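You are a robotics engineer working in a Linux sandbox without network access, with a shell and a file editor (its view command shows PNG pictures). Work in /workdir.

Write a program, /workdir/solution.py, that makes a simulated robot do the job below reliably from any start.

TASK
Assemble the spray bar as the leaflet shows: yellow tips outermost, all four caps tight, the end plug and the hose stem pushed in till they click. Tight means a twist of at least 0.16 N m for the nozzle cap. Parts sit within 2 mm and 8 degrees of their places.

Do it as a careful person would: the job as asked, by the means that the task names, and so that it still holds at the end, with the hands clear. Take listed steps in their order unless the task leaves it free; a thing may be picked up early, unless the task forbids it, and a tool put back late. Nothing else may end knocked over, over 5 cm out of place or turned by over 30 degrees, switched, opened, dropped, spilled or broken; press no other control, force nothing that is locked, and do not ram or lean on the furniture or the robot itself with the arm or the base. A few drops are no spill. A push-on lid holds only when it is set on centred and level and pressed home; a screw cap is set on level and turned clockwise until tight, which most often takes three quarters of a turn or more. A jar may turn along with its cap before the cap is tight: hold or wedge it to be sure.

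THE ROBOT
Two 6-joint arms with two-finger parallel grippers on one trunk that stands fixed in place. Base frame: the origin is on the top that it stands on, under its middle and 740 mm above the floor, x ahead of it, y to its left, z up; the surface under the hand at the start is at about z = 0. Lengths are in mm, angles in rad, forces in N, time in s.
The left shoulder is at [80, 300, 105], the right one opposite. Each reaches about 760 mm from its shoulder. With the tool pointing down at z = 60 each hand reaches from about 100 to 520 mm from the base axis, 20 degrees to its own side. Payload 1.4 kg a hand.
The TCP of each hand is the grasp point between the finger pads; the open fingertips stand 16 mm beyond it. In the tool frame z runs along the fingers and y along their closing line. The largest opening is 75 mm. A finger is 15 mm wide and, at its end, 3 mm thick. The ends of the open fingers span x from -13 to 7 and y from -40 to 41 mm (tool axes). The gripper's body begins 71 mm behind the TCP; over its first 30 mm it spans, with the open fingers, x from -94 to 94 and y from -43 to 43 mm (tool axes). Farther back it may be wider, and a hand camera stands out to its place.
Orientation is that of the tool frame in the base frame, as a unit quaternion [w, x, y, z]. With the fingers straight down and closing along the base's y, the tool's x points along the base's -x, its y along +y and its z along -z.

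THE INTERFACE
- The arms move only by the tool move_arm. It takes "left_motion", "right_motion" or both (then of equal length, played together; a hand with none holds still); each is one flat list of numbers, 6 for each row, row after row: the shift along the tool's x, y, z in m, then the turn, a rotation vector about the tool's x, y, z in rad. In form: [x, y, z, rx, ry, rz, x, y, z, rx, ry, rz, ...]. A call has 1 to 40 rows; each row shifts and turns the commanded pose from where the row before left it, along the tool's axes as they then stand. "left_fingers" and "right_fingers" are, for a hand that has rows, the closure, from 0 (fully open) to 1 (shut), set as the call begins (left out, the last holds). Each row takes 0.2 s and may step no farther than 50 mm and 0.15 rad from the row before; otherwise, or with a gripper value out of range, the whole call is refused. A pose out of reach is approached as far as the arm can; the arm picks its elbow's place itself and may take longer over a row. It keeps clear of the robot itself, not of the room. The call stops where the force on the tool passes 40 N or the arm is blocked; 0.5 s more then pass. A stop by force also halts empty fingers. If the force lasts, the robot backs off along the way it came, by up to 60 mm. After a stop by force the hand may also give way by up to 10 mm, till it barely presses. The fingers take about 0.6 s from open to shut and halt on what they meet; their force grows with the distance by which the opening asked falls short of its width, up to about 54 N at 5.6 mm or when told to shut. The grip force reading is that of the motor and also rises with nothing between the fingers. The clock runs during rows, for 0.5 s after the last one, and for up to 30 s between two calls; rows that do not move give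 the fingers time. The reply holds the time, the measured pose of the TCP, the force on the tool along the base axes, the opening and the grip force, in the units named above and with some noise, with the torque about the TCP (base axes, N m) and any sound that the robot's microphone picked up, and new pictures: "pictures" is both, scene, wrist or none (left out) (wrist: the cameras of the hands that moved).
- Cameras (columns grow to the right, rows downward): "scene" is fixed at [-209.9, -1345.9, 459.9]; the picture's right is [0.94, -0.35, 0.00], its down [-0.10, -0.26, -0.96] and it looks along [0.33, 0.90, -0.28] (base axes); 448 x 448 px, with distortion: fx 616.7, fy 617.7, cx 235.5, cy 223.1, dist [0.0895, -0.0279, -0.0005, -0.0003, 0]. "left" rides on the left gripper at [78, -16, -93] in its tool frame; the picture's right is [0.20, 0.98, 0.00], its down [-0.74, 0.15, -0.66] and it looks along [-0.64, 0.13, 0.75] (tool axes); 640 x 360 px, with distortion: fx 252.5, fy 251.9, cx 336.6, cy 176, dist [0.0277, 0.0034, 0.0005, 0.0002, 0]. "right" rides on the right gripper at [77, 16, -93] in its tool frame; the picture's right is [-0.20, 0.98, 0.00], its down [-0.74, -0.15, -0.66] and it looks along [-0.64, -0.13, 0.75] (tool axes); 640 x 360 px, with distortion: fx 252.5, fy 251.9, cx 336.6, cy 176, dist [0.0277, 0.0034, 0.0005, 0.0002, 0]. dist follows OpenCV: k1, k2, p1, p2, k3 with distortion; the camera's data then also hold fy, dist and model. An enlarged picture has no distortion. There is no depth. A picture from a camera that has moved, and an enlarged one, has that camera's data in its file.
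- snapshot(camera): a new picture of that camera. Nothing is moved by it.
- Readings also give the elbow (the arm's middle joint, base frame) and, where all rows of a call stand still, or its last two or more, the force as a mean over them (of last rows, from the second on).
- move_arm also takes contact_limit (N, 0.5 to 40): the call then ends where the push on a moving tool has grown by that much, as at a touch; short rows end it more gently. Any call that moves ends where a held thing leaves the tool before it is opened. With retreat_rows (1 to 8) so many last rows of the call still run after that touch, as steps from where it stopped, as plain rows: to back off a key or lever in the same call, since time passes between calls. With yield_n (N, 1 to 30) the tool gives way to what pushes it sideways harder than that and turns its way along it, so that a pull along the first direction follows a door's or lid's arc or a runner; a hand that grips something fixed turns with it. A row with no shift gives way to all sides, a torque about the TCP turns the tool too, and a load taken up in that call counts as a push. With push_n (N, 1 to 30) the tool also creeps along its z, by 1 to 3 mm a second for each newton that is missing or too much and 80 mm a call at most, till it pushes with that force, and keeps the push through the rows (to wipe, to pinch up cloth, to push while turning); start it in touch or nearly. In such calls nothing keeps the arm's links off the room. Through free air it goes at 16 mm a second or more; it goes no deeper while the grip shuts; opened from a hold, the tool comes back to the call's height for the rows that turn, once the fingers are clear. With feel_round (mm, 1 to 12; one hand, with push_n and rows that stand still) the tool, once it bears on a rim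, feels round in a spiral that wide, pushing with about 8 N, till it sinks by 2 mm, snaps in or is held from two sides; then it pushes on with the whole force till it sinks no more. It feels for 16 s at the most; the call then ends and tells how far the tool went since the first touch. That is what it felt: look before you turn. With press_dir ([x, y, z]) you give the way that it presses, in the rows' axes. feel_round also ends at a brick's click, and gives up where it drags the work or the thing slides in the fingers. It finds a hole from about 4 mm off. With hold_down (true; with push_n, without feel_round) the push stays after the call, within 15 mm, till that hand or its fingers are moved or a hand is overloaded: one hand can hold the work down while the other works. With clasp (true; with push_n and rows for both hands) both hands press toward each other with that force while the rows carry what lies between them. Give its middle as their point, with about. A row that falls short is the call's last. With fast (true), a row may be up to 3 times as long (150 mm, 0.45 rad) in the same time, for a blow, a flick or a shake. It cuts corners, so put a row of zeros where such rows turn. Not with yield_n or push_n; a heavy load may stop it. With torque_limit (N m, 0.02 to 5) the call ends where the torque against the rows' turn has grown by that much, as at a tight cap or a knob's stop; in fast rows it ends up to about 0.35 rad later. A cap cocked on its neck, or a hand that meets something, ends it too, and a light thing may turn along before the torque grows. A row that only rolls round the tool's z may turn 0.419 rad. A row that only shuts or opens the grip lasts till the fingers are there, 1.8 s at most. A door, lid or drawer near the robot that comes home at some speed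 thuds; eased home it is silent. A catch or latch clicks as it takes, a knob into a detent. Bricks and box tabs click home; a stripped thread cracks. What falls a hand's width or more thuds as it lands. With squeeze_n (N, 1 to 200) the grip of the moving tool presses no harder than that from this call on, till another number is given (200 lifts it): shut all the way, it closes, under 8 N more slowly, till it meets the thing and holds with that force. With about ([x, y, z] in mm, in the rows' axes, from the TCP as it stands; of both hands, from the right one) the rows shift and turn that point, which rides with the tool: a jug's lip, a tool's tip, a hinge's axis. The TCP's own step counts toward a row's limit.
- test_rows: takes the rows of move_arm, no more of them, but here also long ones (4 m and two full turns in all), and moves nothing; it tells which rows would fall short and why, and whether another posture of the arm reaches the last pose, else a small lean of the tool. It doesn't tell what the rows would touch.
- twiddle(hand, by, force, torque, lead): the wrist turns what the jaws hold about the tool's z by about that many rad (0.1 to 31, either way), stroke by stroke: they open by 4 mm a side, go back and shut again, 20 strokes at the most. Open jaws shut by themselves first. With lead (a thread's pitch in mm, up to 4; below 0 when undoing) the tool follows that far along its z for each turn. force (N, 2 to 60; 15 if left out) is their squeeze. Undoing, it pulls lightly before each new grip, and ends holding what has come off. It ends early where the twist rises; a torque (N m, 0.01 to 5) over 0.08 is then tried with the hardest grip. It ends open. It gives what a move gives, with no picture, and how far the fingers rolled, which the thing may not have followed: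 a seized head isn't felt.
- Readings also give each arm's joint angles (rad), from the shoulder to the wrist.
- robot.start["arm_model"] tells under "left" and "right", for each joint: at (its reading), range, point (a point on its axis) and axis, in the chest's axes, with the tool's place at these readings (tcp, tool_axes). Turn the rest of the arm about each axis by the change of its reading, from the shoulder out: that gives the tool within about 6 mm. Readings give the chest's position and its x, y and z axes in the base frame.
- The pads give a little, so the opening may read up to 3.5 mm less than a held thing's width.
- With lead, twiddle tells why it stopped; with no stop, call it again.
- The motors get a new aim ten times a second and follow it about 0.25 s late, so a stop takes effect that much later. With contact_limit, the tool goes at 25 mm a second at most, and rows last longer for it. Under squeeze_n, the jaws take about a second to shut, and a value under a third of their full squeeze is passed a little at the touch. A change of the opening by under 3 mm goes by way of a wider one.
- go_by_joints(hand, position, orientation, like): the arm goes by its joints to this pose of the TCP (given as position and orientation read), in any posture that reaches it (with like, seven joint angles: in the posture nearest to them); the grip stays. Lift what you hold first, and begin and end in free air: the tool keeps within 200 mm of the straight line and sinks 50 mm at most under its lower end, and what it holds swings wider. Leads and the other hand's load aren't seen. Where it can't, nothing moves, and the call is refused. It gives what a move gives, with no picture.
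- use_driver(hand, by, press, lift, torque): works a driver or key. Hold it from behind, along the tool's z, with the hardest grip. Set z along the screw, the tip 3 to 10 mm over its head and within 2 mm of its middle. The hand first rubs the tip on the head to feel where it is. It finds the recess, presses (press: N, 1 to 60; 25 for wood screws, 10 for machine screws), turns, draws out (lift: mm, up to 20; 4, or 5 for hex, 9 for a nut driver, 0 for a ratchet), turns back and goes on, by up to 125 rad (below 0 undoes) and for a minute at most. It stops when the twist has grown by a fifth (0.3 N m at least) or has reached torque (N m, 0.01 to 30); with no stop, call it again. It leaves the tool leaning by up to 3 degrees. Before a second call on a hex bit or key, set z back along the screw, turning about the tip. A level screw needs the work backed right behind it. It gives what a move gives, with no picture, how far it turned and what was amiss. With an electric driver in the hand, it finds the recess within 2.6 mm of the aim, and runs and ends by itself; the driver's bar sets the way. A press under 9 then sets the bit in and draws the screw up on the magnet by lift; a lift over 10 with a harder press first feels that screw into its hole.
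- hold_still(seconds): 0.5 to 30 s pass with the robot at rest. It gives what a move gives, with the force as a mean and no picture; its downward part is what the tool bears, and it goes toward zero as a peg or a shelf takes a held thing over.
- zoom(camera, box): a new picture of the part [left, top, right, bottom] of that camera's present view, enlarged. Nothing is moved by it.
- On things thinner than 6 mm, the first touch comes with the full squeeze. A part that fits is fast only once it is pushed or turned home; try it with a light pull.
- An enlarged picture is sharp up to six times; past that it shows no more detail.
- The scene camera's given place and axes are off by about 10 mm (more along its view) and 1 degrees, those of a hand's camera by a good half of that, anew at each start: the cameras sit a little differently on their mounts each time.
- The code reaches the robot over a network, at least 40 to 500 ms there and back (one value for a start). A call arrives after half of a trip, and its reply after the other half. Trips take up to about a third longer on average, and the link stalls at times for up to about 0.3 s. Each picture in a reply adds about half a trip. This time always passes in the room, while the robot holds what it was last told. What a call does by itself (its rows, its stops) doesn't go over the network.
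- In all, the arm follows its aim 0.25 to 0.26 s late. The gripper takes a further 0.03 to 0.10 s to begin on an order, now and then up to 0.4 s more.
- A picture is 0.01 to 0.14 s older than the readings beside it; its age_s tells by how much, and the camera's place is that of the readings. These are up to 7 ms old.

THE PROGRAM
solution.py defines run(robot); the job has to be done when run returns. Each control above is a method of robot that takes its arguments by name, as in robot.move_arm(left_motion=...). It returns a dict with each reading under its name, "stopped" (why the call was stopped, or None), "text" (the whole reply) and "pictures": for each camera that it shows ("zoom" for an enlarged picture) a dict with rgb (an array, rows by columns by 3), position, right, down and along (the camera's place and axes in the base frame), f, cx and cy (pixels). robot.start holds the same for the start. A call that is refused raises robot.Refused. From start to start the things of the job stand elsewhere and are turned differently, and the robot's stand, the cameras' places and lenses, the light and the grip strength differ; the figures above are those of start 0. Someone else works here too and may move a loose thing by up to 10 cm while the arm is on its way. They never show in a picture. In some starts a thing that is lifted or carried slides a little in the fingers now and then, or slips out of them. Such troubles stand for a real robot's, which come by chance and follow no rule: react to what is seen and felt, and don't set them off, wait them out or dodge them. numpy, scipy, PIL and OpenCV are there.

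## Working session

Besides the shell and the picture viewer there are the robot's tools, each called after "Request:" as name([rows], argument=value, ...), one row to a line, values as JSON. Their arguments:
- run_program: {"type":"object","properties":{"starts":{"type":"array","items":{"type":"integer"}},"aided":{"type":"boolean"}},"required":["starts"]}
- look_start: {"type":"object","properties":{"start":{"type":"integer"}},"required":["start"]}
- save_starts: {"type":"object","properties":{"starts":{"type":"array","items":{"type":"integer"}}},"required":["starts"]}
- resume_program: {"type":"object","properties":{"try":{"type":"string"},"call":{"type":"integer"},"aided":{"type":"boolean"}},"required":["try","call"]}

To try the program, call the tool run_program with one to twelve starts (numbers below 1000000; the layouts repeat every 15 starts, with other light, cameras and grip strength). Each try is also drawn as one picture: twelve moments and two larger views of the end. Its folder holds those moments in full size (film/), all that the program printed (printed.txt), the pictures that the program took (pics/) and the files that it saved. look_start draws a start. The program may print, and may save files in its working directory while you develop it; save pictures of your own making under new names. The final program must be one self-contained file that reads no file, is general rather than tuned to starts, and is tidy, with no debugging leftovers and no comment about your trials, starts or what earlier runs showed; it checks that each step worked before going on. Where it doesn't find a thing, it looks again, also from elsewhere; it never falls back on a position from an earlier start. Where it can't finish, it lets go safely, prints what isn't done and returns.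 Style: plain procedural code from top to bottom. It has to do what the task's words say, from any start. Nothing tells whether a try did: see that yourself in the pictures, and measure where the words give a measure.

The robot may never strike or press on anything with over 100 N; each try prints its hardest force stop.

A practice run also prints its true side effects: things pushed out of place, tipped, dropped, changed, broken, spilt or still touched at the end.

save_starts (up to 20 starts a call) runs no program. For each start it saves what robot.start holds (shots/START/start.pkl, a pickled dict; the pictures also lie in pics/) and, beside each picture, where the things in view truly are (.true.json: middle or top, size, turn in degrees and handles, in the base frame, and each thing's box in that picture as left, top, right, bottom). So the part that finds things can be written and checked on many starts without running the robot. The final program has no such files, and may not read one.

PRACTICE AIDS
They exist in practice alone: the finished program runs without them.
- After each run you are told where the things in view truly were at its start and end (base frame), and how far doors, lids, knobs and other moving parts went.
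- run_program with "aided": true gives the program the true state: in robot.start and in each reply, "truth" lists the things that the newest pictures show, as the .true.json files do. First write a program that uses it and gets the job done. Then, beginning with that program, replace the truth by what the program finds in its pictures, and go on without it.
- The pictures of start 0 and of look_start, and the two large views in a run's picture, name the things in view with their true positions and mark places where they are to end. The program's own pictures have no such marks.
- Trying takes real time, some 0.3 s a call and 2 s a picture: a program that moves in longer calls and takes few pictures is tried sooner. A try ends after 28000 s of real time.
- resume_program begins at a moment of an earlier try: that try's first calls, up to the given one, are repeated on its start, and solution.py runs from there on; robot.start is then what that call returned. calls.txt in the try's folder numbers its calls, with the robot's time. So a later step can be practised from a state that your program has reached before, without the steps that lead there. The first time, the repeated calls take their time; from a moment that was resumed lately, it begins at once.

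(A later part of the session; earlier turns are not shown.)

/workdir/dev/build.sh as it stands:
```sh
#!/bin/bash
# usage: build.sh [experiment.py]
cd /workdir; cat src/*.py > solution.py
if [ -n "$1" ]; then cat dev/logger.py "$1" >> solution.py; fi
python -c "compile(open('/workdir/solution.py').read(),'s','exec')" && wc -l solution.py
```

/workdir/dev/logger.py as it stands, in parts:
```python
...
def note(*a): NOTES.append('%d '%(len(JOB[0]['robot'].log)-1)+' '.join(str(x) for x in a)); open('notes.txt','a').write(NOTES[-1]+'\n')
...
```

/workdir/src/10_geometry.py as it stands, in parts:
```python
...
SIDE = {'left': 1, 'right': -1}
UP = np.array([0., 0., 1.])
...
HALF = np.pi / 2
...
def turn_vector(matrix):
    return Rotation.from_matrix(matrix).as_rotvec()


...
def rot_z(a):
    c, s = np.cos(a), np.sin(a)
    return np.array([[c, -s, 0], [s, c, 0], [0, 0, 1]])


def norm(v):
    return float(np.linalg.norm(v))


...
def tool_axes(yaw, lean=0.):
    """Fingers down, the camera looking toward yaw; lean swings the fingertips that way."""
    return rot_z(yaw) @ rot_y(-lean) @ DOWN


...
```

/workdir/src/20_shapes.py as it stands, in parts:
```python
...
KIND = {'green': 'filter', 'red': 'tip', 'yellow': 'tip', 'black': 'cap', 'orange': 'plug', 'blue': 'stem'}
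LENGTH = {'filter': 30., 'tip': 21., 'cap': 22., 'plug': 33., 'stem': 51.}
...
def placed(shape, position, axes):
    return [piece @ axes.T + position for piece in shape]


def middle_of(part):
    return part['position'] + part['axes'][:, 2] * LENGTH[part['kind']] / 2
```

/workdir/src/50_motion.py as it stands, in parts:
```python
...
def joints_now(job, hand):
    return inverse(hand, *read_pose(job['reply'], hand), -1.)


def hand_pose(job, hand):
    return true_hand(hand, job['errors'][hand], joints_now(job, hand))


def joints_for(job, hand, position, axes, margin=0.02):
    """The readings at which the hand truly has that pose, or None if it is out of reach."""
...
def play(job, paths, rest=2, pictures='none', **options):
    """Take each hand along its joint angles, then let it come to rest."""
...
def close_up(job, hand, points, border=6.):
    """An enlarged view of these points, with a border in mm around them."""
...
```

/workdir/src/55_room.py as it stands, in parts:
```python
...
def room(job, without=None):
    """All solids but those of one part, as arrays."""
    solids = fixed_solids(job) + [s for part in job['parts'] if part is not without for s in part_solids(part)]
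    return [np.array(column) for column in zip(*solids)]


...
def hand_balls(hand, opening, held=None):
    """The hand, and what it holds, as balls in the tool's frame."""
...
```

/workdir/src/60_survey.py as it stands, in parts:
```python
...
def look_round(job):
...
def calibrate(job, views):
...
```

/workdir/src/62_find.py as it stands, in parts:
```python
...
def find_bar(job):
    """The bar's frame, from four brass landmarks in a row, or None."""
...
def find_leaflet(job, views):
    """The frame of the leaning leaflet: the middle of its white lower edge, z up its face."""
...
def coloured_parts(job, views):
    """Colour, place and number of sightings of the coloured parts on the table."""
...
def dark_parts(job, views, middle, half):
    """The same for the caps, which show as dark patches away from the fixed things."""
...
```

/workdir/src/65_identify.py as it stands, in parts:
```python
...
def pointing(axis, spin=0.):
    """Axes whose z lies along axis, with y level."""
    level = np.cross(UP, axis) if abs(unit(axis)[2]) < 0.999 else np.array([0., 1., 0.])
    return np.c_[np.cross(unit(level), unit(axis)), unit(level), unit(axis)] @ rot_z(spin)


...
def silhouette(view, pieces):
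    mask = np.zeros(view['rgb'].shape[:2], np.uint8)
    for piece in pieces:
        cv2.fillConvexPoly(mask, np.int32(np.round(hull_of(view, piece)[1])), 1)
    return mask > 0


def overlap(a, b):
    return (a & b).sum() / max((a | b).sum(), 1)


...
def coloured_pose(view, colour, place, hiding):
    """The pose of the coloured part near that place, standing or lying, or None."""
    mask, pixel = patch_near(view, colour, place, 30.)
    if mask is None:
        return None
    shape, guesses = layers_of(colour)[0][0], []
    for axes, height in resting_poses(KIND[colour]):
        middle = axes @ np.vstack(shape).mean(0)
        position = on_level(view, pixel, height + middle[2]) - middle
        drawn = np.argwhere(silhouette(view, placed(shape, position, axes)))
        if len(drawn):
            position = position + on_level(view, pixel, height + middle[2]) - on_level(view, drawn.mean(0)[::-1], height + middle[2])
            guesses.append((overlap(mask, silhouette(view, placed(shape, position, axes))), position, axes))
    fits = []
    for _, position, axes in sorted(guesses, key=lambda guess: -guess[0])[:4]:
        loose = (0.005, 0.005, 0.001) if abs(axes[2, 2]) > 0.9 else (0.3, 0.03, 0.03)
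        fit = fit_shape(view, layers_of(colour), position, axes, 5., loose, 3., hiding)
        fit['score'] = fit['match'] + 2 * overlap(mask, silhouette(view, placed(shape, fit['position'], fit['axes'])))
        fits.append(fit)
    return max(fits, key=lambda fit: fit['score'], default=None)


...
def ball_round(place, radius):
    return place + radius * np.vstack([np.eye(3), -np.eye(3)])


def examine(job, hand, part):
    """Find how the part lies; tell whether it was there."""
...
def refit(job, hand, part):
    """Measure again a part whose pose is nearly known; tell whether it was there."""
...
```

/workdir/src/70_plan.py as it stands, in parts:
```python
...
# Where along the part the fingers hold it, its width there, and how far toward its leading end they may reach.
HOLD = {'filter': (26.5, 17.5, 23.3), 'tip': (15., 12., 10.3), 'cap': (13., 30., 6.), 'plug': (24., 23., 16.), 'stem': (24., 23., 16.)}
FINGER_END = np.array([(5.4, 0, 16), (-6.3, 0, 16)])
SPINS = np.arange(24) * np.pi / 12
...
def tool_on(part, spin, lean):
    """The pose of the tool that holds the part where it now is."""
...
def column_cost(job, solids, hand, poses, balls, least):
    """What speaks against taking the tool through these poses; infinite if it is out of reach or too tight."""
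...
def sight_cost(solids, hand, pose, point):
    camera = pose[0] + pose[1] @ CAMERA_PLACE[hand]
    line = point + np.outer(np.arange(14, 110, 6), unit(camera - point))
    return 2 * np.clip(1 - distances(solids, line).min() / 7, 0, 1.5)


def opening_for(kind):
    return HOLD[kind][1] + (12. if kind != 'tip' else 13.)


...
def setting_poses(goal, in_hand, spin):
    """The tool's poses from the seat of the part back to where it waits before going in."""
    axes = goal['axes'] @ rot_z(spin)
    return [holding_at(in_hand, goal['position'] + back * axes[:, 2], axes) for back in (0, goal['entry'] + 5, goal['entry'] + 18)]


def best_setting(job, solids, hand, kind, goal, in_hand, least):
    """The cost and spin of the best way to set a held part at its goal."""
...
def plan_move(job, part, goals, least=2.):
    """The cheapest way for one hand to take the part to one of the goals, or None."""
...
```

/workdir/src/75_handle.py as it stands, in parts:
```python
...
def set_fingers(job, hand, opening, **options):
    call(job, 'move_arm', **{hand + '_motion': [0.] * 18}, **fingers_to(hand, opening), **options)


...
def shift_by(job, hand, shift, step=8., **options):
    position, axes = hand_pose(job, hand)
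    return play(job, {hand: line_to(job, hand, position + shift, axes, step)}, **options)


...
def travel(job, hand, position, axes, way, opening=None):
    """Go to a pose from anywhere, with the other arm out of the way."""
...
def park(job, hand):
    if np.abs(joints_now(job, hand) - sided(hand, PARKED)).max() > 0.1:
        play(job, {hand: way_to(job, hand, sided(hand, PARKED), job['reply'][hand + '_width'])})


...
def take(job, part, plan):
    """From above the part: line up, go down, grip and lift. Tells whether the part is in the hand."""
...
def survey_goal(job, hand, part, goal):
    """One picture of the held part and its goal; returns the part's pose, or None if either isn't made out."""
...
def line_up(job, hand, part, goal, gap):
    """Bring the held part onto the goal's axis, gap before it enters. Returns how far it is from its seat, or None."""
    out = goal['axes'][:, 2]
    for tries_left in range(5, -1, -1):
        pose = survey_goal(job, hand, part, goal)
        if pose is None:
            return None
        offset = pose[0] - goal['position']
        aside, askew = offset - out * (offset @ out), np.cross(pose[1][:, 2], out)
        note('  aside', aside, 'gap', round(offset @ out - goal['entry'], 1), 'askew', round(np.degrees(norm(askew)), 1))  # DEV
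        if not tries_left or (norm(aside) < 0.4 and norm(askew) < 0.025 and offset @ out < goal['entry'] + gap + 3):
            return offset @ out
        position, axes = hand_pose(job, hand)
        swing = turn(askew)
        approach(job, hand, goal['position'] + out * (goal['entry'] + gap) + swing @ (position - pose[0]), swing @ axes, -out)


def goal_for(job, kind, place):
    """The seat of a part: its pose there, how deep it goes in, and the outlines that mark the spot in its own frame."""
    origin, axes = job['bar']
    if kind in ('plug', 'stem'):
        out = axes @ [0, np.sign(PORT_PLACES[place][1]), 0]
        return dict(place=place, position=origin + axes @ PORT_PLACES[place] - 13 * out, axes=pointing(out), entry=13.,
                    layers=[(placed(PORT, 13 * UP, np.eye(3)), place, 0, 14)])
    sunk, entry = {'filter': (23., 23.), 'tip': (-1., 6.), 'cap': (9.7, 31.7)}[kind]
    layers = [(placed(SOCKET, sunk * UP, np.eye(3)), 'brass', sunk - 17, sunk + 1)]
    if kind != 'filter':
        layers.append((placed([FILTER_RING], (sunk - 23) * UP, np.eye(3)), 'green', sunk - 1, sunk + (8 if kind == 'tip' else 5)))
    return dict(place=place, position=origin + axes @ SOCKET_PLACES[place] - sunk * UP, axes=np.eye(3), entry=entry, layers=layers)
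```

```bash
cd /workdir; python - <<'E'
s=open('src/65_identify.py').read()
s=s.replace("""        fit['score'] = fit['match'] + 2 * overlap(mask, silhouette(view, placed(shape, fit['position'], fit['axes'])))
""","""        fit['score'] = (fit['match'] + 2 * overlap(mask, silhouette(view, placed(shape, fit['position'], fit['axes'])))
                        - 0.02 * abs(fit['position'][2] - position[2]))
""")
open('src/65_identify.py','w').write(s)
s=open('src/70_plan.py').read()
s=s.replace("'filter': (26.5, 17.5, 23.3), 'tip': (15., 12., 10.3)","'filter': (26., 17.5, 23.), 'tip': (15., 12., 10.5)")
open('src/70_plan.py','w').write(s)
s=open('src/75_handle.py').read()
s=s.replace("{'filter': (23., 23.), 'tip': (-1., 6.), 'cap': (9.7, 31.7)}","{'filter': (22., 22.), 'tip': (-2., 6.), 'cap': (9., 32.)}")
s=s.replace("'brass', sunk - 17, sunk + 1)","'brass', sunk - 15, sunk + 1)")
s=s.replace("(sunk - 23) * UP, np.eye(3)), 'green', sunk - 1, sunk + (8 if kind == 'tip' else 5))","(sunk - 22) * UP, np.eye(3)), 'green', sunk - 1, sunk + (9 if kind == 'tip' else 6))")
s=s.replace("norm(aside) < 0.4 and norm(askew) < 0.025","norm(aside) < 0.7 and norm(askew) < 0.03")
s=s.replace("range(5, -1, -1)","range(3, -1, -1)")
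open('src/75_handle.py','w').write(s)
E
cat > dev/e3.py <<'E'
def add_parts(job,V):
    C=coloured_parts(job,V)+dark_parts(job,V,job['bar'][0]+[-60,0,0],(360,580))[:4]
    for colour,place,n in C:
        kind=KIND[colour]; axes=np.eye(3) if kind not in ('plug','stem') else pointing([0,1 if kind=='plug' else -1,0])
        pos=place*[1,1,0] if kind not in ('plug','stem') else place*[1,1,0]+10*UP-axes[:,2]*LENGTH[kind]/2
        job['parts'].append(dict(kind=kind,colour=colour,position=pos,axes=axes,known=False,place=None)); note(colour,place,n)
def tr(job,name):
    return [(t['centre'],t['tilt'],t['yaw']) for t in job['reply'].get('truth',[]) if t['name']==name and t['centre'][2]>25]
def extra(r): return [l for l in r['text'].split('\n') if not l.startswith(('left','right','chest','time_s'))]
def look_at(job,part):
    solids=room(job); best=(np.inf,)
    for h in SIDE:
        for spin in SPINS:
            R=tool_axes(spin,0.15); p=middle_of(part)*[1,1,0]+70*UP
            c=column_cost(job,solids,h,[(p,R)],hand_balls(h,40),5)+sight_cost(solids,h,(p,R),middle_of(part)+4*UP)
            if c<best[0]: best=(c,h,p,R)
    travel(job,best[1],best[2],best[3],-UP,50); return examine(job,best[1],part)
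def fetch(job,part,goals):
    kind=part['kind']
    if kind in('plug','stem'): note('look',look_at(job,part),part['position'],part['axes'][:,2])
    for k in range(2):
        t=time.time(); plan=plan_move(job,part,goals)
        if not plan: note('no plan',part['position']); return
        note(kind,part['position'],{k:v for k,v in plan.items() if k!='goal'},plan['goal']['place'],round(time.time()-t,1)); h=plan['hand']; goal=plan['goal']
        p,R=tool_on(part,plan['spin'],plan['lean']); travel(job,h,p+40*UP,R,-UP,opening_for(kind))
        old=part['position'],part['axes']
        if not examine(job,h,part): note('not there'); return
        note(' examined',part['position']-old[0],part['axes'][2,2])
        if norm(turn_vector(old[1].T@part['axes']))<0.3: break
    if not take(job,part,plan): note('take failed'); set_fingers(job,h,40); job['held'][h]=None; return
    c,spin=best_setting(job,room(job,part),h,kind,goal,part['in hand'],0.)
    travel(job,h,*setting_poses(goal,part['in hand'],spin)[2],-goal['axes'][:,2])
    d=line_up(job,h,part,goal,5.)
    if d is None: note('line up failed'); return
    return h,goal,d
def push(job,h,goal,dds,lim,pics='none'):
    p0=hand_pose(job,h)[0]
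    for dd in dds:
        r=shift_by(job,h,-dd*goal['axes'][:,2],2.5,rest=3,contact_limit=lim,pictures=pics); note('  push',round(dd,1),hand_pose(job,h)[0]-p0,r['stopped'],r.get(h+'_mean force'),r[h+'_width'],extra(r))
def arc(job,h,centre,angle,pitch=0.,step=0.14):
    p,R=hand_pose(job,h); path=[joints_now(job,h)]
    for a in np.linspace(0,angle,int(abs(angle)/step)+2)[1:]:
        q=joints_for(job,h,centre+rot_z(a)@(p-centre)+UP*pitch*a/2/np.pi,rot_z(a)@R,0.04)
        if q is None: break
        path.append(q)
    return path
def main(job):
    V=look_round(job); calibrate(job,V); job['bar']=find_bar(job); job['leaflet']=find_leaflet(job,V); add_parts(job,V)
    k=int(np.argmax([abs(goal_for(job,'filter',k)['position'][1]) for k in range(4)])); G=goal_for(job,'filter',k)['position']
    for kind,colours in (('filter',('green',)),('tip',('red','yellow')),('cap',('black',))):
        part=min([p for p in job['parts'] if p['colour'] in colours],key=lambda p:norm(p['position']-G))
        got=fetch(job,part,[goal_for(job,kind,k)])
        if not got: return
        h,goal,d=got
        if kind!='cap': push(job,h,goal,[d+1],15)
        else:
            push(job,h,goal,[d-16],15); survey_goal(job,h,part,goal)
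            push(job,h,goal,[6,3,3,3],12); pose=survey_goal(job,h,part,goal); note(' on',pose and pose[0]-goal['position'])
            for s in range(6):
                for half in range(2):
                    path=arc(job,h,goal['position'],-HALF,2.)
                    if len(path)<2: break
                    r=play(job,{h:path},3,'wrist',torque_limit=0.3); note(' stroke',len(path),r['stopped'],hand_pose(job,h)[0]-goal['position'],joints_now(job,h)[5],r[h+'_force'],r[h+'_moment'],r[h+'_width'],extra(r),tr(job,'nozzle cap'))
                    pose=survey_goal(job,h,part,goal); note(' at',pose and pose[0]-goal['position'])
                    if r['stopped']: break
                if r['stopped']: break
                set_fingers(job,h,58); path=arc(job,h,goal['position'],np.pi); r=play(job,{h:path},3); note(' back',len(path),r['stopped'],hand_pose(job,h)[0]-goal['position'],r[h+'_moment'])
                close_up(job,h,ball_round(goal['position']+11*UP,22))
                set_fingers(job,h,0); note(' grip',job['reply'][h+'_width'],job['reply'][h+'_finger_force'],job['reply'][h+'_moment'])
        set_fingers(job,h,HOLD[kind][1]+10); job['held'][h]=None
        part.update(position=goal['position'],axes=np.eye(3) if kind!='cap' else hand_pose(job,h)[1]@part['in hand'][1],place=goal['place'])
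        shift_by(job,h,25*UP,5.,rest=3,pictures='wrist'); ok=refit(job,h,part)
        note('  after',ok,part['position']-goal['position'],tr(job,{'filter':'tip filter','tip':'spray tip','cap':'nozzle cap'}[kind]))
    for colour in ('orange','blue'):
        part=[p for p in job['parts'] if p['colour']==colour][0]
        got=fetch(job,part,[goal_for(job,part['kind'],colour)])
        if not got:
            if any(job['held'].values()): return
            continue
        h,goal,d=got
        push(job,h,goal,[d-10,4,4,3,3,3,3],30,'wrist'); note(tr(job,'end plug'),tr(job,'hose stem')); pose=survey_goal(job,h,part,goal); note(' at',pose and pose[0]-goal['position'])
        push(job,h,goal,[-4,-4],8,'wrist'); note(tr(job,'end plug'),tr(job,'hose stem'))
        set_fingers(job,h,35); job['held'][h]=None; part.update(position=goal['position'],axes=hand_pose(job,h)[1]@part['in hand'][1],place=colour)
        shift_by(job,h,30*UP,5.,rest=3,pictures='wrist'); ok=refit(job,h,part); note('  after',ok,part['position']-goal['position'],tr(job,'end plug'),tr(job,'hose stem'))
    for h in SIDE: park(job,h)
E
dev/build.sh dev/e3.py
```

```text
1427 solution.py
```

Request:
run_program(starts=[7,10,4,6], aided=true)

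```text
start 7: the program ran to its end; ended at 168 s after 48 calls; force stops 0; side effects: sb tip2 is still touched; picture: runs/011_start7/film.png
truly, at the start (base frame, mm): tip filter middle [463.0, -80.0, 15.0], turned -7.0 degrees; spray tip middle [430.0, -232.0, 11.0], turned 43.0 degrees; tip filter middle [274.0, -59.0, 15.0], turned -130.0 degrees; spray tip middle [248.0, 107.0, 11.0], turned 116.0 degrees; tip filter middle [127.0, -110.0, 15.0], turned -11.0 degrees; spray tip middle [293.0, -123.0, 11.0], turned -55.0 degrees; tip filter middle [122.0, 49.0, 15.0], turned -163.0 degrees; spray tip middle [61.0, -151.0, 11.0], turned 108.0 degrees; nozzle cap middle [462.0, 285.0, 11.0], turned -74.0 degrees; nozzle cap middle [163.0, -37.0, 11.0], turned 130.0 degrees; end plug middle [242.0, 258.0, 10.0], turned -88.0 degrees; hose stem middle [510.0, -279.0, 10.0], turned 162.0 degrees; spray bar leaflet middle [610.0, -17.0, 133.0], turned -92.0 degrees
truly, at the end (base frame, mm): tip filter middle [463.0, -80.0, 15.0], turned -7.0 degrees; spray tip middle [430.0, -232.0, 11.0], turned 43.0 degrees; tip filter middle [340.0, -177.0, 69.0], turned 123.0 degrees; spray tip middle [248.0, 107.0, 11.0], turned 116.0 degrees; tip filter middle [127.0, -110.0, 15.0], turned -11.0 degrees; spray tip middle [342.0, -178.0, 121.0], turned 50.0 degrees; tip filter middle [122.0, 49.0, 15.0], turned -163.0 degrees; spray tip middle [61.0, -151.0, 11.0], turned 108.0 degrees; nozzle cap middle [462.0, 285.0, 11.0], turned -74.0 degrees; nozzle cap middle [163.0, -37.0, 11.0], turned 130.0 degrees; nozzle cap middle [281.0, -378.0, 11.0], turned -95.0 degrees; end plug middle [242.0, 258.0, 10.0], turned -88.0 degrees; hose stem middle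 [510.0, -279.0, 10.0], turned 162.0 degrees; spray bar leaflet middle [610.0, -17.0, 133.0], turned -92.0 degrees

start 10: the program ran to its end; ended at 428 s after 186 calls; force stops 0; side effects: none; picture: runs/011_start10/film.png
truly, at the start (base frame, mm): tip filter middle [263.0, -86.0, 15.0], turned -14.0 degrees; spray tip middle [263.0, 259.0, 11.0], turned 22.0 degrees; tip filter middle [271.0, 57.0, 15.0], turned 143.0 degrees; spray tip middle [389.0, -174.0, 11.0], turned -161.0 degrees; tip filter middle [219.0, 350.0, 15.0], turned -42.0 degrees; spray tip middle [412.0, 147.0, 11.0], turned -125.0 degrees; tip filter middle [161.0, -163.0, 15.0], turned -129.0 degrees; spray tip middle [118.0, -5.0, 11.0], turned -155.0 degrees; nozzle cap middle [197.0, 423.0, 11.0], turned 15.0 degrees; nozzle cap middle [422.0, 212.0, 11.0], turned 3.0 degrees; nozzle cap middle [427.0, -4.0, 11.0], turned 106.0 degrees; nozzle cap middle [322.0, -325.0, 11.0], turned 158.0 degrees; end plug middle [279.0, 329.0, 10.0], turned -124.0 degrees; hose stem middle [517.0, -218.0, 10.0], turned 107.0 degrees; spray bar leaflet middle [611.0, 84.0, 133.0], turned -90.0 degrees; clogged screen middle [410.0, -640.0, 25.0], turned -90.0 degrees
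truly, at the end (base frame, mm): spray tip middle [263.0, 259.0, 11.0], turned 22.0 degrees; spray tip middle [389.0, -174.0, 11.0], turned -161.0 degrees; tip filter middle [219.0, 350.0, 15.0], turned -42.0 degrees; spray tip middle [340.0, 157.0, 89.0], turned -125.0 degrees; tip filter middle [161.0, -163.0, 15.0], turned -129.0 degrees; spray tip middle [118.0, -5.0, 11.0], turned -155.0 degrees; nozzle cap middle [197.0, 423.0, 11.0], turned 15.0 degrees; nozzle cap middle [340.0, 157.0, 79.0], turned -14.0 degrees; nozzle cap middle [427.0, -4.0, 11.0], turned 106.0 degrees; nozzle cap middle [322.0, -325.0, 11.0], turned 158.0 degrees; end plug middle [340.0, 210.0, 40.0], turned 1.0 degrees; hose stem middle [340.0, -140.0, 40.0], turned 5.0 degrees; clear strainer dome middle [230.0, -660.0, 29.0], turned -90.0 degrees; blue ring nut middle [320.0, -640.0, 9.0], turned -90.0 degrees; clogged screen middle [410.0, -640.0, 25.0], turned -90.0 degrees

start 4: the program ran to its end; ended at 387 s after 179 calls; force stops 0; side effects: none; picture: runs/011_start4/film.png
truly, at the start (base frame, mm): tip filter middle [31.0, 142.0, 15.0], turned 98.0 degrees; tip filter middle [182.0, 211.0, 15.0], turned -135.0 degrees; spray tip middle [377.0, -441.0, 11.0], turned -117.0 degrees; tip filter middle [457.0, -209.0, 15.0], turned 18.0 degrees; spray tip middle [449.0, -25.0, 11.0], turned -124.0 degrees; tip filter middle [81.0, -152.0, 15.0], turned 41.0 degrees; spray tip middle [404.0, -28.0, 11.0], turned -78.0 degrees; nozzle cap middle [253.0, 241.0, 11.0], turned 157.0 degrees; nozzle cap middle [103.0, -65.0, 11.0], turned -102.0 degrees; nozzle cap middle [247.0, -432.0, 11.0], turned -81.0 degrees; nozzle cap middle [383.0, -297.0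, 11.0], turned -55.0 degrees; end plug middle [382.0, 258.0, 10.0], turned -97.0 degrees; hose stem middle [434.0, -331.0, 10.0], turned 142.0 degrees; spray bar leaflet middle [595.0, -92.0, 133.0], turned -87.0 degrees
truly, at the end (base frame, mm): tip filter middle [31.0, 142.0, 15.0], turned 98.0 degrees; spray tip middle [340.0, -177.0, 89.0], turned 111.0 degrees; tip filter middle [182.0, 211.0, 15.0], turned -135.0 degrees; spray tip middle [377.0, -441.0, 11.0], turned -117.0 degrees; spray tip middle [449.0, -25.0, 11.0], turned -124.0 degrees; tip filter middle [81.0, -152.0, 15.0], turned 41.0 degrees; spray tip middle [404.0, -28.0, 11.0], turned -78.0 degrees; nozzle cap middle [253.0, 241.0, 11.0], turned 157.0 degrees; nozzle cap middle [103.0, -65.0, 11.0], turned -102.0 degrees; nozzle cap middle [247.0, -432.0, 11.0], turned -81.0 degrees; nozzle cap middle [340.0, -177.0, 79.0], turned 23.0 degrees; end plug middle [340.0, 111.0, 40.0], turned 63.0 degrees; hose stem middle [340.0, -242.0, 40.0], turned 5.0 degrees; clear strainer dome middle [230.0, -760.0, 29.0], turned -90.0 degrees; blue ring nut middle [320.0, -740.0, 9.0], turned -90.0 degrees; clogged screen middle [410.0, -740.0, 25.0], turned -90.0 degrees

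start 6: the program ran to its end; ended at 463 s after 178 calls; force stops 0; side effects: none; picture: runs/011_start6/film.png
truly, at the start (base frame, mm): tip filter middle [419.0, -106.0, 15.0], turned 148.0 degrees; spray tip middle [204.0, -364.0, 11.0], turned 69.0 degrees; tip filter middle [150.0, 107.0, 15.0], turned 124.0 degrees; spray tip middle [406.0, 121.0, 11.0], turned -1.0 degrees; tip filter middle [460.0, 37.0, 15.0], turned -18.0 degrees; spray tip middle [277.0, -23.0, 11.0], turned -126.0 degrees; tip filter middle [111.0, 33.0, 15.0], turned 120.0 degrees; spray tip middle [128.0, -116.0, 11.0], turned -129.0 degrees; nozzle cap middle [418.0, 232.0, 11.0], turned -88.0 degrees; nozzle cap middle [37.0, 161.0, 11.0], turned -170.0 degrees; nozzle cap middle [126.0, -47.0, 11.0], turned -26.0 degrees; end plug middle [480.0, 319.0, 10.0], turned -128.0 degrees; hose stem middle [449.0, -228.0, 10.0], turned 169.0 degrees; spray bar leaflet middle [595.0, 68.0, 133.0], turned -91.0 degrees; clogged screen middle [410.0, -640.0, 25.0], turned -90.0 degrees
truly, at the end (base frame, mm): tip filter middle [419.0, -106.0, 15.0], turned 148.0 degrees; tip filter middle [150.0, 107.0, 15.0], turned 124.0 degrees; spray tip middle [340.0, 157.0, 89.0], turned -120.0 degrees; spray tip middle [277.0, -23.0, 11.0], turned -126.0 degrees; tip filter middle [111.0, 33.0, 15.0], turned 120.0 degrees; spray tip middle [128.0, -116.0, 11.0], turned -129.0 degrees; nozzle cap middle [340.0, 157.0, 79.0], turned 149.0 degrees; nozzle cap middle [37.0, 161.0, 11.0], turned -170.0 degrees; nozzle cap middle [271.0, -237.0, 11.0], turned -6.0 degrees; nozzle cap middle [126.0, -47.0, 11.0], turned -26.0 degrees; end plug middle [340.0, 211.0,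 40.0], turned 170.0 degrees; hose stem middle [340.0, -140.0, 40.0], turned 148.0 degrees; clear strainer dome middle [230.0, -660.0, 29.0], turned -90.0 degrees; blue ring nut middle [320.0, -640.0, 9.0], turned -90.0 degrees; clogged screen middle [410.0, -640.0, 25.0], turned -90.0 degrees
```

```bash
cd /workdir; tail -n +15 runs/011_start10/notes.txt | cut -c1-330; echo; tail -8 runs/011_start7/notes.txt
```

```text
20 filter [273.79  55.29   0.  ] {'cost': np.float64(2.943336110505425), 'hand': 'left', 'spin': np.float64(4.974188368183839), 'lean': 0.15} 3 9.7
22  examined [ 0.44 -1.41  0.36] 0.9999991559341356
24   pick miss [1.45 0.1  0.65]
26   pick miss [0.86 0.89 0.03]
28   pick miss [-0.13 -0.11  0.49]
30   at grip [-0.38  0.18 -1.86] None [0.1, 0.3, 0.3]
31   gripped 16.0 30.3
34   held [-1.01  0.11 -1.53] [ 0.33 -0.    0.62] 1.0 31
34   goal [344.11 154.6   54.5 ] 1.0 49 [0.02 0.03 0.32]
34   aside [ 0.09 -0.36  0.  ] gap 23.4 askew 0.5
36   held [-0.11  0.12  0.05] [ 0.2  -0.14  1.58] 1.0 31
36   goal [344.29 154.6   54.06] 0.94 33 [0.02 0.04 0.25]
36   aside [ 1.41 -0.8   0.  ] gap 7.1 askew 1.1
38   held [ 0.12  0.01 -0.12] [0.03 0.07 2.06] 1.0 30
38   goal [344.22 154.67  54.28] 0.92 33 [0.02 0.04 0.25]
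38   aside [-0.14  0.45  0.  ] gap 5.5 askew 0.2
39   push 28.5 [  0.4   -0.14 -27.59] None [2.07, -1.06, 3.02] 16.0 []
42   after True [ 0.02 -0.22  0.36] [([340.0, 157.0, 69.0], 0, -173.0)]
42 tip [414.53 144.92   0.  ] {'cost': np.float64(1.8816437729247224), 'hand': 'left', 'spin': np.float64(5.497787143782138), 'lean': 0.15} 3 3.2
44  examined [ 1.67 -0.82  0.59] 0.9999974183637739
46   pick miss [-0.61  1.07 -1.89]
48   pick miss [ 0.87 -1.57  1.98]
50   pick miss [ 0.03 -0.03  0.25]
52   at grip [-0.73  0.31 -2.08] None [-0.1, 0.3, 0.4]
53   gripped 10.4 27.0
56   held [-0.55 -0.01 -1.54] [ 0.18 -0.36 -2.33] 1.0 32
56   goal [344.39 154.35  78.27] 0.86 75 [0.02 0.02 0.29]
56   aside [0.65 0.82 0.  ] gap 21.0 askew 0.4
58   held [ 0.06 -0.02 -0.36] [ 0.09 -0.86  1.82] 1.0 32
58   goal [344.46 154.24  78.33] 0.87 60 [0.02 0.03 0.3 ]
58   aside [-1.05 -1.41  0.  ] gap 9.2 askew 1.6
60   held [ 0.07 -0.03 -0.24] [ 0.1  -0.55  1.94] 1.0 32
60   goal [344.12 154.39  78.3 ] 0.93 56 [0.02 0.03 0.31]
60   aside [0.15 0.28 0.  ] gap 6.1 askew 0.5
61   push 13.1 [  0.05   0.53 -11.  ] None [1.9, -1.47, 4.01] 10.4 []
64   after True [-0.03  0.57  0.64] [([341.0, 157.0, 89.0], 0, -125.0)]
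64 cap [423.16 209.96   0.  ] {'cost': np.float64(1.6757232503466426), 'hand': 'left', 'spin': np.float64(6.021385919380436), 'lean': 0.15} 3 2.4
66  examined [ 3.82 -0.43 -0.99] 0.999992005755975
68   pick miss [-0.86  1.04 -1.76]
70   pick miss [ 0.59  0.4  -0.14]
72   at grip [-0.02 -1.24  0.28] None [-0.4, 0.8, 1.3]
73   gripped 28.7 26.5
76   held [ 0.42 -0.03  0.86] [-0.2  -2.17  0.72] 0.81 54
76   goal [343.49 155.2   69.14] 0.68 40 [0.03 0.03 0.52]
76   aside [0.52 0.73 0.  ] gap 18.8 askew 2.5
78   held [-0.02  0.03 -0.01] [ 0.02 -0.17 -0.07] 0.83 55
78   goal [343.37 155.22  68.82] 0.73 37 [0.03 0.03 0.52]
78   aside [-0.24 -0.18  0.  ] gap 6.5 askew 0.2
79   push 22.5 [  0.29   0.46 -23.41] None [1.75, -0.92, 1.24] 28.6 []
80   held [ 0.1  -0.02 -0.19] [ 0.18 -0.09 -0.03] 0.54 36
80   goal [343.37 155.22  68.82] 0.0 0 [1000. 1000. 1000.]
81   push 6 [ 1.11 -0.69 -4.08] None [0.66, -0.07, 0.97] 28.6 []
82   push 3 [ 0.22 -0.79 -8.09] None [0.53, -0.18, 1.19] 28.6 []
83   push 3 [  0.64  -1.08 -10.68] None [0.91, -1.02, 1.25] 28.6 []
84   push 3 [  0.53  -1.28 -10.77] None [3.01, -1.65, 4.09] 28.6 []
85   held [-0.06  0.1   0.15] [-0.03  0.11 -0.89] 0.39 27
85  on None
86  stroke 13 None [ 0.   -1.62 28.03] 1.5718237772970614 [2.5, -1.0, 3.3] [0.11, 0.24, 0.03] 28.6 [] [([340.0, 157.0, 84.0], 0, -104.0)]
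87   held [ 0.19 -0.08 -0.13] [-0.36  0.8  -0.81] 0.4 27
87  at None
88  stroke 4 None [-0.03 -1.23 27.81] 1.9736120372677164 [-0.4, 0.1, 2.3] [-0.08, 0.04, 0.04] 28.6 [] [([340.0, 157.0, 84.0], 0, -127.0)]
89   held [-0.35 -0.05  0.14] [ 0.05 -1.53  0.38] 0.49 33
89  at None
91  back 24 None [ 0.61  0.42 24.99] [-0.01, -0.01, -0.03]
93  grip 28.6 30.8 [0.1, 0.02, 0.02]
94  stroke 13 None [ 0.78 -2.96 24.65] 0.4260974366854405 [1.5, -0.7, -0.1] [-0.23, -0.01, 0.07] 28.6 [] [([340.0, 157.0, 83.0], 0, 144.0)]
95   held [ 1.33  0.08 -3.19] [-0.08 -0.06 -0.33] 0.37 25
95  at None
96  stroke 13 None [-1.64 -1.76 23.64] 1.9567216974294839 [2.3, -0.8, 2.3] [-0.06, -0.01, 0.07] 28.6 [] [([340.0, 157.0, 82.0], 0, 54.0)]
97   held [ 0.77 -0.19 -3.14] [-2.71 -1.57 -0.48] 0.57 39
97   goal [343.37 155.22  68.82] 0.0 0 [1000. 1000. 1000.]
97  at None
99  back 24 None [ 0.53  3.28 23.58] [0.02, 0.0, 0.0]
101  grip 28.3 30.6 [0.03, 0.04, 0.0]
102  stroke 13 None [ 1.89 -4.45 22.63] 0.42511331424458204 [1.0, -0.2, -0.2] [-0.04, 0.01, 0.07] 28.3 [] [([340.0, 157.0, 82.0], 0, -36.0)]
103   held [ 2.19  0.11 -1.05] [ 0.45  0.02 -0.18] 0.51 34
103   goal [343.37 155.22  68.82] 0.0 0 [1000. 1000. 1000.]
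103  at None
104  stroke 13 None [-3.72 -2.46 21.6 ] 1.961244695185362 [2.3, -1.5, 0.2] [0.03, 0.1, 0.05] 28.3 [] [([340.0, 157.0, 81.0], 0, -127.0)]
105   held [-0.03 -0.09 -0.04] [-0.42 -0.19  0.18] 0.58 39
105   goal [343.37 155.22  68.82] 0.0 0 [1000. 1000. 1000.]
105  at None
107  back 24 None [ 4.82  1.64 22.1 ] [0.0, 0.0, -0.01]
109  grip 28.1 30.6 [0.16, 0.1, -0.03]
110  stroke 13 None [ 2.98 -5.95 21.95] 0.42422141114869316 [1.3, -0.1, 0.4] [-0.16, -0.04, -0.01] 28.5 [] [([340.0, 157.0, 80.0], 0, 144.0)]
111   held [1.77 0.08 0.47] [ 0.64  0.45 -0.13] 0.47 33
111  at None
112  stroke 13 None [-4.03 -3.36 21.2 ] 1.9529658059754778 [4.0, -2.5, 2.1] [-0.25, 0.01, 0.07] 28.5 [] [([340.0, 157.0, 80.0], 0, 54.0)]
113   held [ 1.62 -0.1   0.41] [-0.07 -0.1   0.3 ] 0.58 40
113   goal [343.37 155.22  68.82] 0.0 0 [1000. 1000. 1000.]
113  at None
115  back 24 None [ 4.94  4.04 20.3 ] [-0.03, 0.01, 0.02]
117  grip 28.6 30.6 [0.07, 0.03, -0.02]
118  stroke 13 stopped in row 11 (left hand): the torque grew by the amount asked; the commanded pose is now the measured one [ 6.03 -5.47 19.8 ] 0.11838663852869705 [-0.3, 0.3, -0.2] [0.01, 0.0, -0.09] 28.6 ['stopped in row 11 (left hand): the torque grew by the amount asked; the commanded pose is now the measured one'] [([340.
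119   held [ 2.13 -0.01 -1.09] [0.36 0.66 1.82] 0.49 35
119  at None
122   after False [0. 0. 0.] [([340.0, 157.0, 79.0], 0, -14.0)]
124 look True [279.82 312.03   9.72] [ 0.17  0.99 -0.01]
124 plug [279.82 312.03   9.72] {'cost': np.float64(3.1967021140382545), 'hand': 'left', 'spin': np.float64(3.141592653589793), 'lean': -1.4305375121505604} orange 1.2
126  examined [-0.69 -1.87  0.57] 0.0016130696367302696
128   pick miss [ 0.43 -0.09 -0.02]
130   at grip [0.43 0.06 0.17] None [0.9, -0.6, -0.1]
131   gripped 21.9 30.8
134   held [-0.   -0.07 -1.81] [ 0.04 -0.12  0.7 ] 0.81 45
134   goal [342.83 189.73  41.28] 1.0 36 [0.02 0.02 0.38]
134   aside [-0.29  0.    3.65] gap 22.5 askew 0.1
136   held [-0.12  0.05  0.05] [0.03 0.23 0.29] 0.8 43
136   goal [343.22 188.38  40.46] 1.0 29 [0.02 0.03 0.85]
136   aside [ 0.12 -0.    1.16] gap 5.6 askew 0.2
138   held [ 0.04  0.04 -0.01] [-0.1  -0.12 -0.  ] 0.8 43
138   goal [343.22 188.51  40.41] 1.0 27 [0.02 0.03 0.99]
138   aside [ 1.16 -0.    0.76] gap 4.7 askew 0.3
140   held [-0.01 -0.04  0.02] [ 0.04  0.01 -0.15] 0.76 41
140   goal [343.   188.88  40.45] 1.0 32 [0.02 0.02 0.62]
140   aside [-1.   0.  -0.4] gap 5.4 askew 0.2
141   push 8.4 [ 0.17 -7.68 -0.41] None [-0.57, 1.74, -0.36] 21.9 []
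142   push 4 [  1.06 -10.93  -0.11] None [-2.35, 1.5, -0.73] 21.9 []
143   push 4 [  0.85 -14.36  -0.22] None [-1.67, 1.75, -0.36] 21.9 []
144   push 3 [  1.13 -17.6    0.27] None [-1.8, 2.21, -1.18] 21.9 []
145   push 3 [  1.03 -18.03   0.07] None [-2.27, 3.21, -0.6] 21.9 []
146   push 3 [  0.82 -18.25   0.06] None [-2.29, 3.73, -0.36] 21.9 []
147   push 3 [  1.02 -19.49   0.16] None [-1.93, 4.65, -0.71] 21.9 ['heard: snap']
147 [([340.0, 210.0, 40.0], 88, -74.0)] []
148   held [ 0.18  0.03 -0.4 ] [-0.09  0.19  0.35] 0.63 34
148   goal [342.87 188.27  40.72] 1.0 22 [0.02 0.04 1.28]
148  at [ 0.16 -0.19 -0.98]
149   push -4 [0.1  0.31 0.  ] None [1.21, 1.05, -0.62] 22.0 []
150   push -4 [ 0.31  1.34 -0.5 ] None [1.86, 0.17, 0.44] 22.0 []
150 [([340.0, 210.0, 40.0], 90, -30.0)] []
153   after True [ 0.42  1.6  -0.36] [([340.0, 210.0, 40.0], 90, 1.0)] []
156 look True [ 534.78 -197.29   10.02] [-0.6  -0.8   0.01]
156 stem [ 534.78 -197.29   10.02] {'cost': np.float64(2.7754121041408784), 'hand': 'right', 'spin': np.float64(3.141592653589793), 'lean': -1.4059169105596652} blue 0.7
158  examined [-1.    0.16  0.81] 0.01347771216629594
160   pick miss [ 0.78 -1.55  0.78]
162   pick miss [-0.44 -0.51 -0.24]
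164   at grip [-0.51 -0.45 -1.02] None [1.7, 1.2, 1.3]
165   gripped 22.0 30.4
168   held [-1.97  0.34 -1.12] [-0.84 -0.19 -0.47] 0.74 59
168   goal [ 342.03 -115.52   41.92] 0.98 44 [0.02 0.03 0.32]
168   aside [-2.05  0.01 -2.84] gap 16.1 askew 1.1
170   held [-0.06 -0.03  0.08] [ 0.02  0.02 -0.  ] 0.79 62
170   goal [ 341.83 -115.1    41.7 ] 0.93 26 [0.02 0.03 1.22]
170   aside [ 1.35 -0.    0.94] gap 5.5 askew 0.2
172   held [ 0.21  0.01 -0.17] [ 0.09 -0.26  0.77] 0.74 59
172   goal [ 341.9  -115.22   41.84] 0.95 28 [0.02 0.03 1.05]
172   aside [ 0.3  -0.   -0.44] gap 5.1 askew 0.4
173   push 8.1 [-0.69  7.48  0.91] None [-2.07, -2.51, -1.04] 21.9 []
174   push 4 [-0.69  8.91  0.04] None [-0.44, -1.71, -0.67] 21.9 []
175   push 4 [-0.59 12.96 -0.13] None [-1.27, -2.27, -1.58] 21.9 []
176   push 3 [-0.49 15.58 -0.03] None [-1.19, -1.85, -1.08] 21.9 []
177   push 3 [-0.29 18.51 -0.02] None [-1.26, -1.4, -0.72] 21.9 []
178   push 3 [-0.68 19.03 -0.21] None [-0.24, -2.69, -0.49] 21.9 []
179   push 3 [-0.58 19.55 -0.2 ] None [-2.09, -4.61, -1.01] 21.9 []
179 [([340.0, 210.0, 40.0], 90, 1.0)] [([339.0, -140.0, 40.0], 88, -69.0)]
180   held [ 0.98  0.6  -2.8 ] [-0.08  0.55  0.84] 0.74 58
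180   goal [ 341.79 -111.95   40.77] 1.0 14 [0.02 0.04 1.36]
180  at [-0.7  -3.35  2.22]
181   push -4 [ 0.2 -0.3  0. ] None [1.94, -0.32, 0.24] 21.9 []
182   push -4 [ 0.9  -1.92  0.12] None [2.34, 1.42, 0.15] 21.9 []
182 [([340.0, 210.0, 40.0], 90, 1.0)] [([340.0, -140.0, 40.0], 88, -62.0)]
185   after False [0. 0. 0.] [([340.0, 210.0, 40.0], 90, 1.0)] [([340.0, -140.0, 40.0], 90, 5.0)]

38   after True [ 0.17 -0.57  0.25] [([340.0, -177.0, 69.0], 0, 123.0)]
38 tip [ 285.18 -121.46    0.  ] {'cost': np.float64(3.22351267279492), 'hand': 'right', 'spin': np.float64(5.759586531581287), 'lean': 0.45} 0 4.7
40  examined [0.57 1.42 0.43] 0.9999966015760996
42   pick miss [-0.72  0.36  0.41]
44   at grip [-1.44 -0.98 -1.36] None [0.7, -0.6, 1.0]
45   gripped 10.8 28.3
48   held [-0.1   0.26  1.71] [ 0.11  0.23 -0.83] 0.26 9
48 line up failed
```

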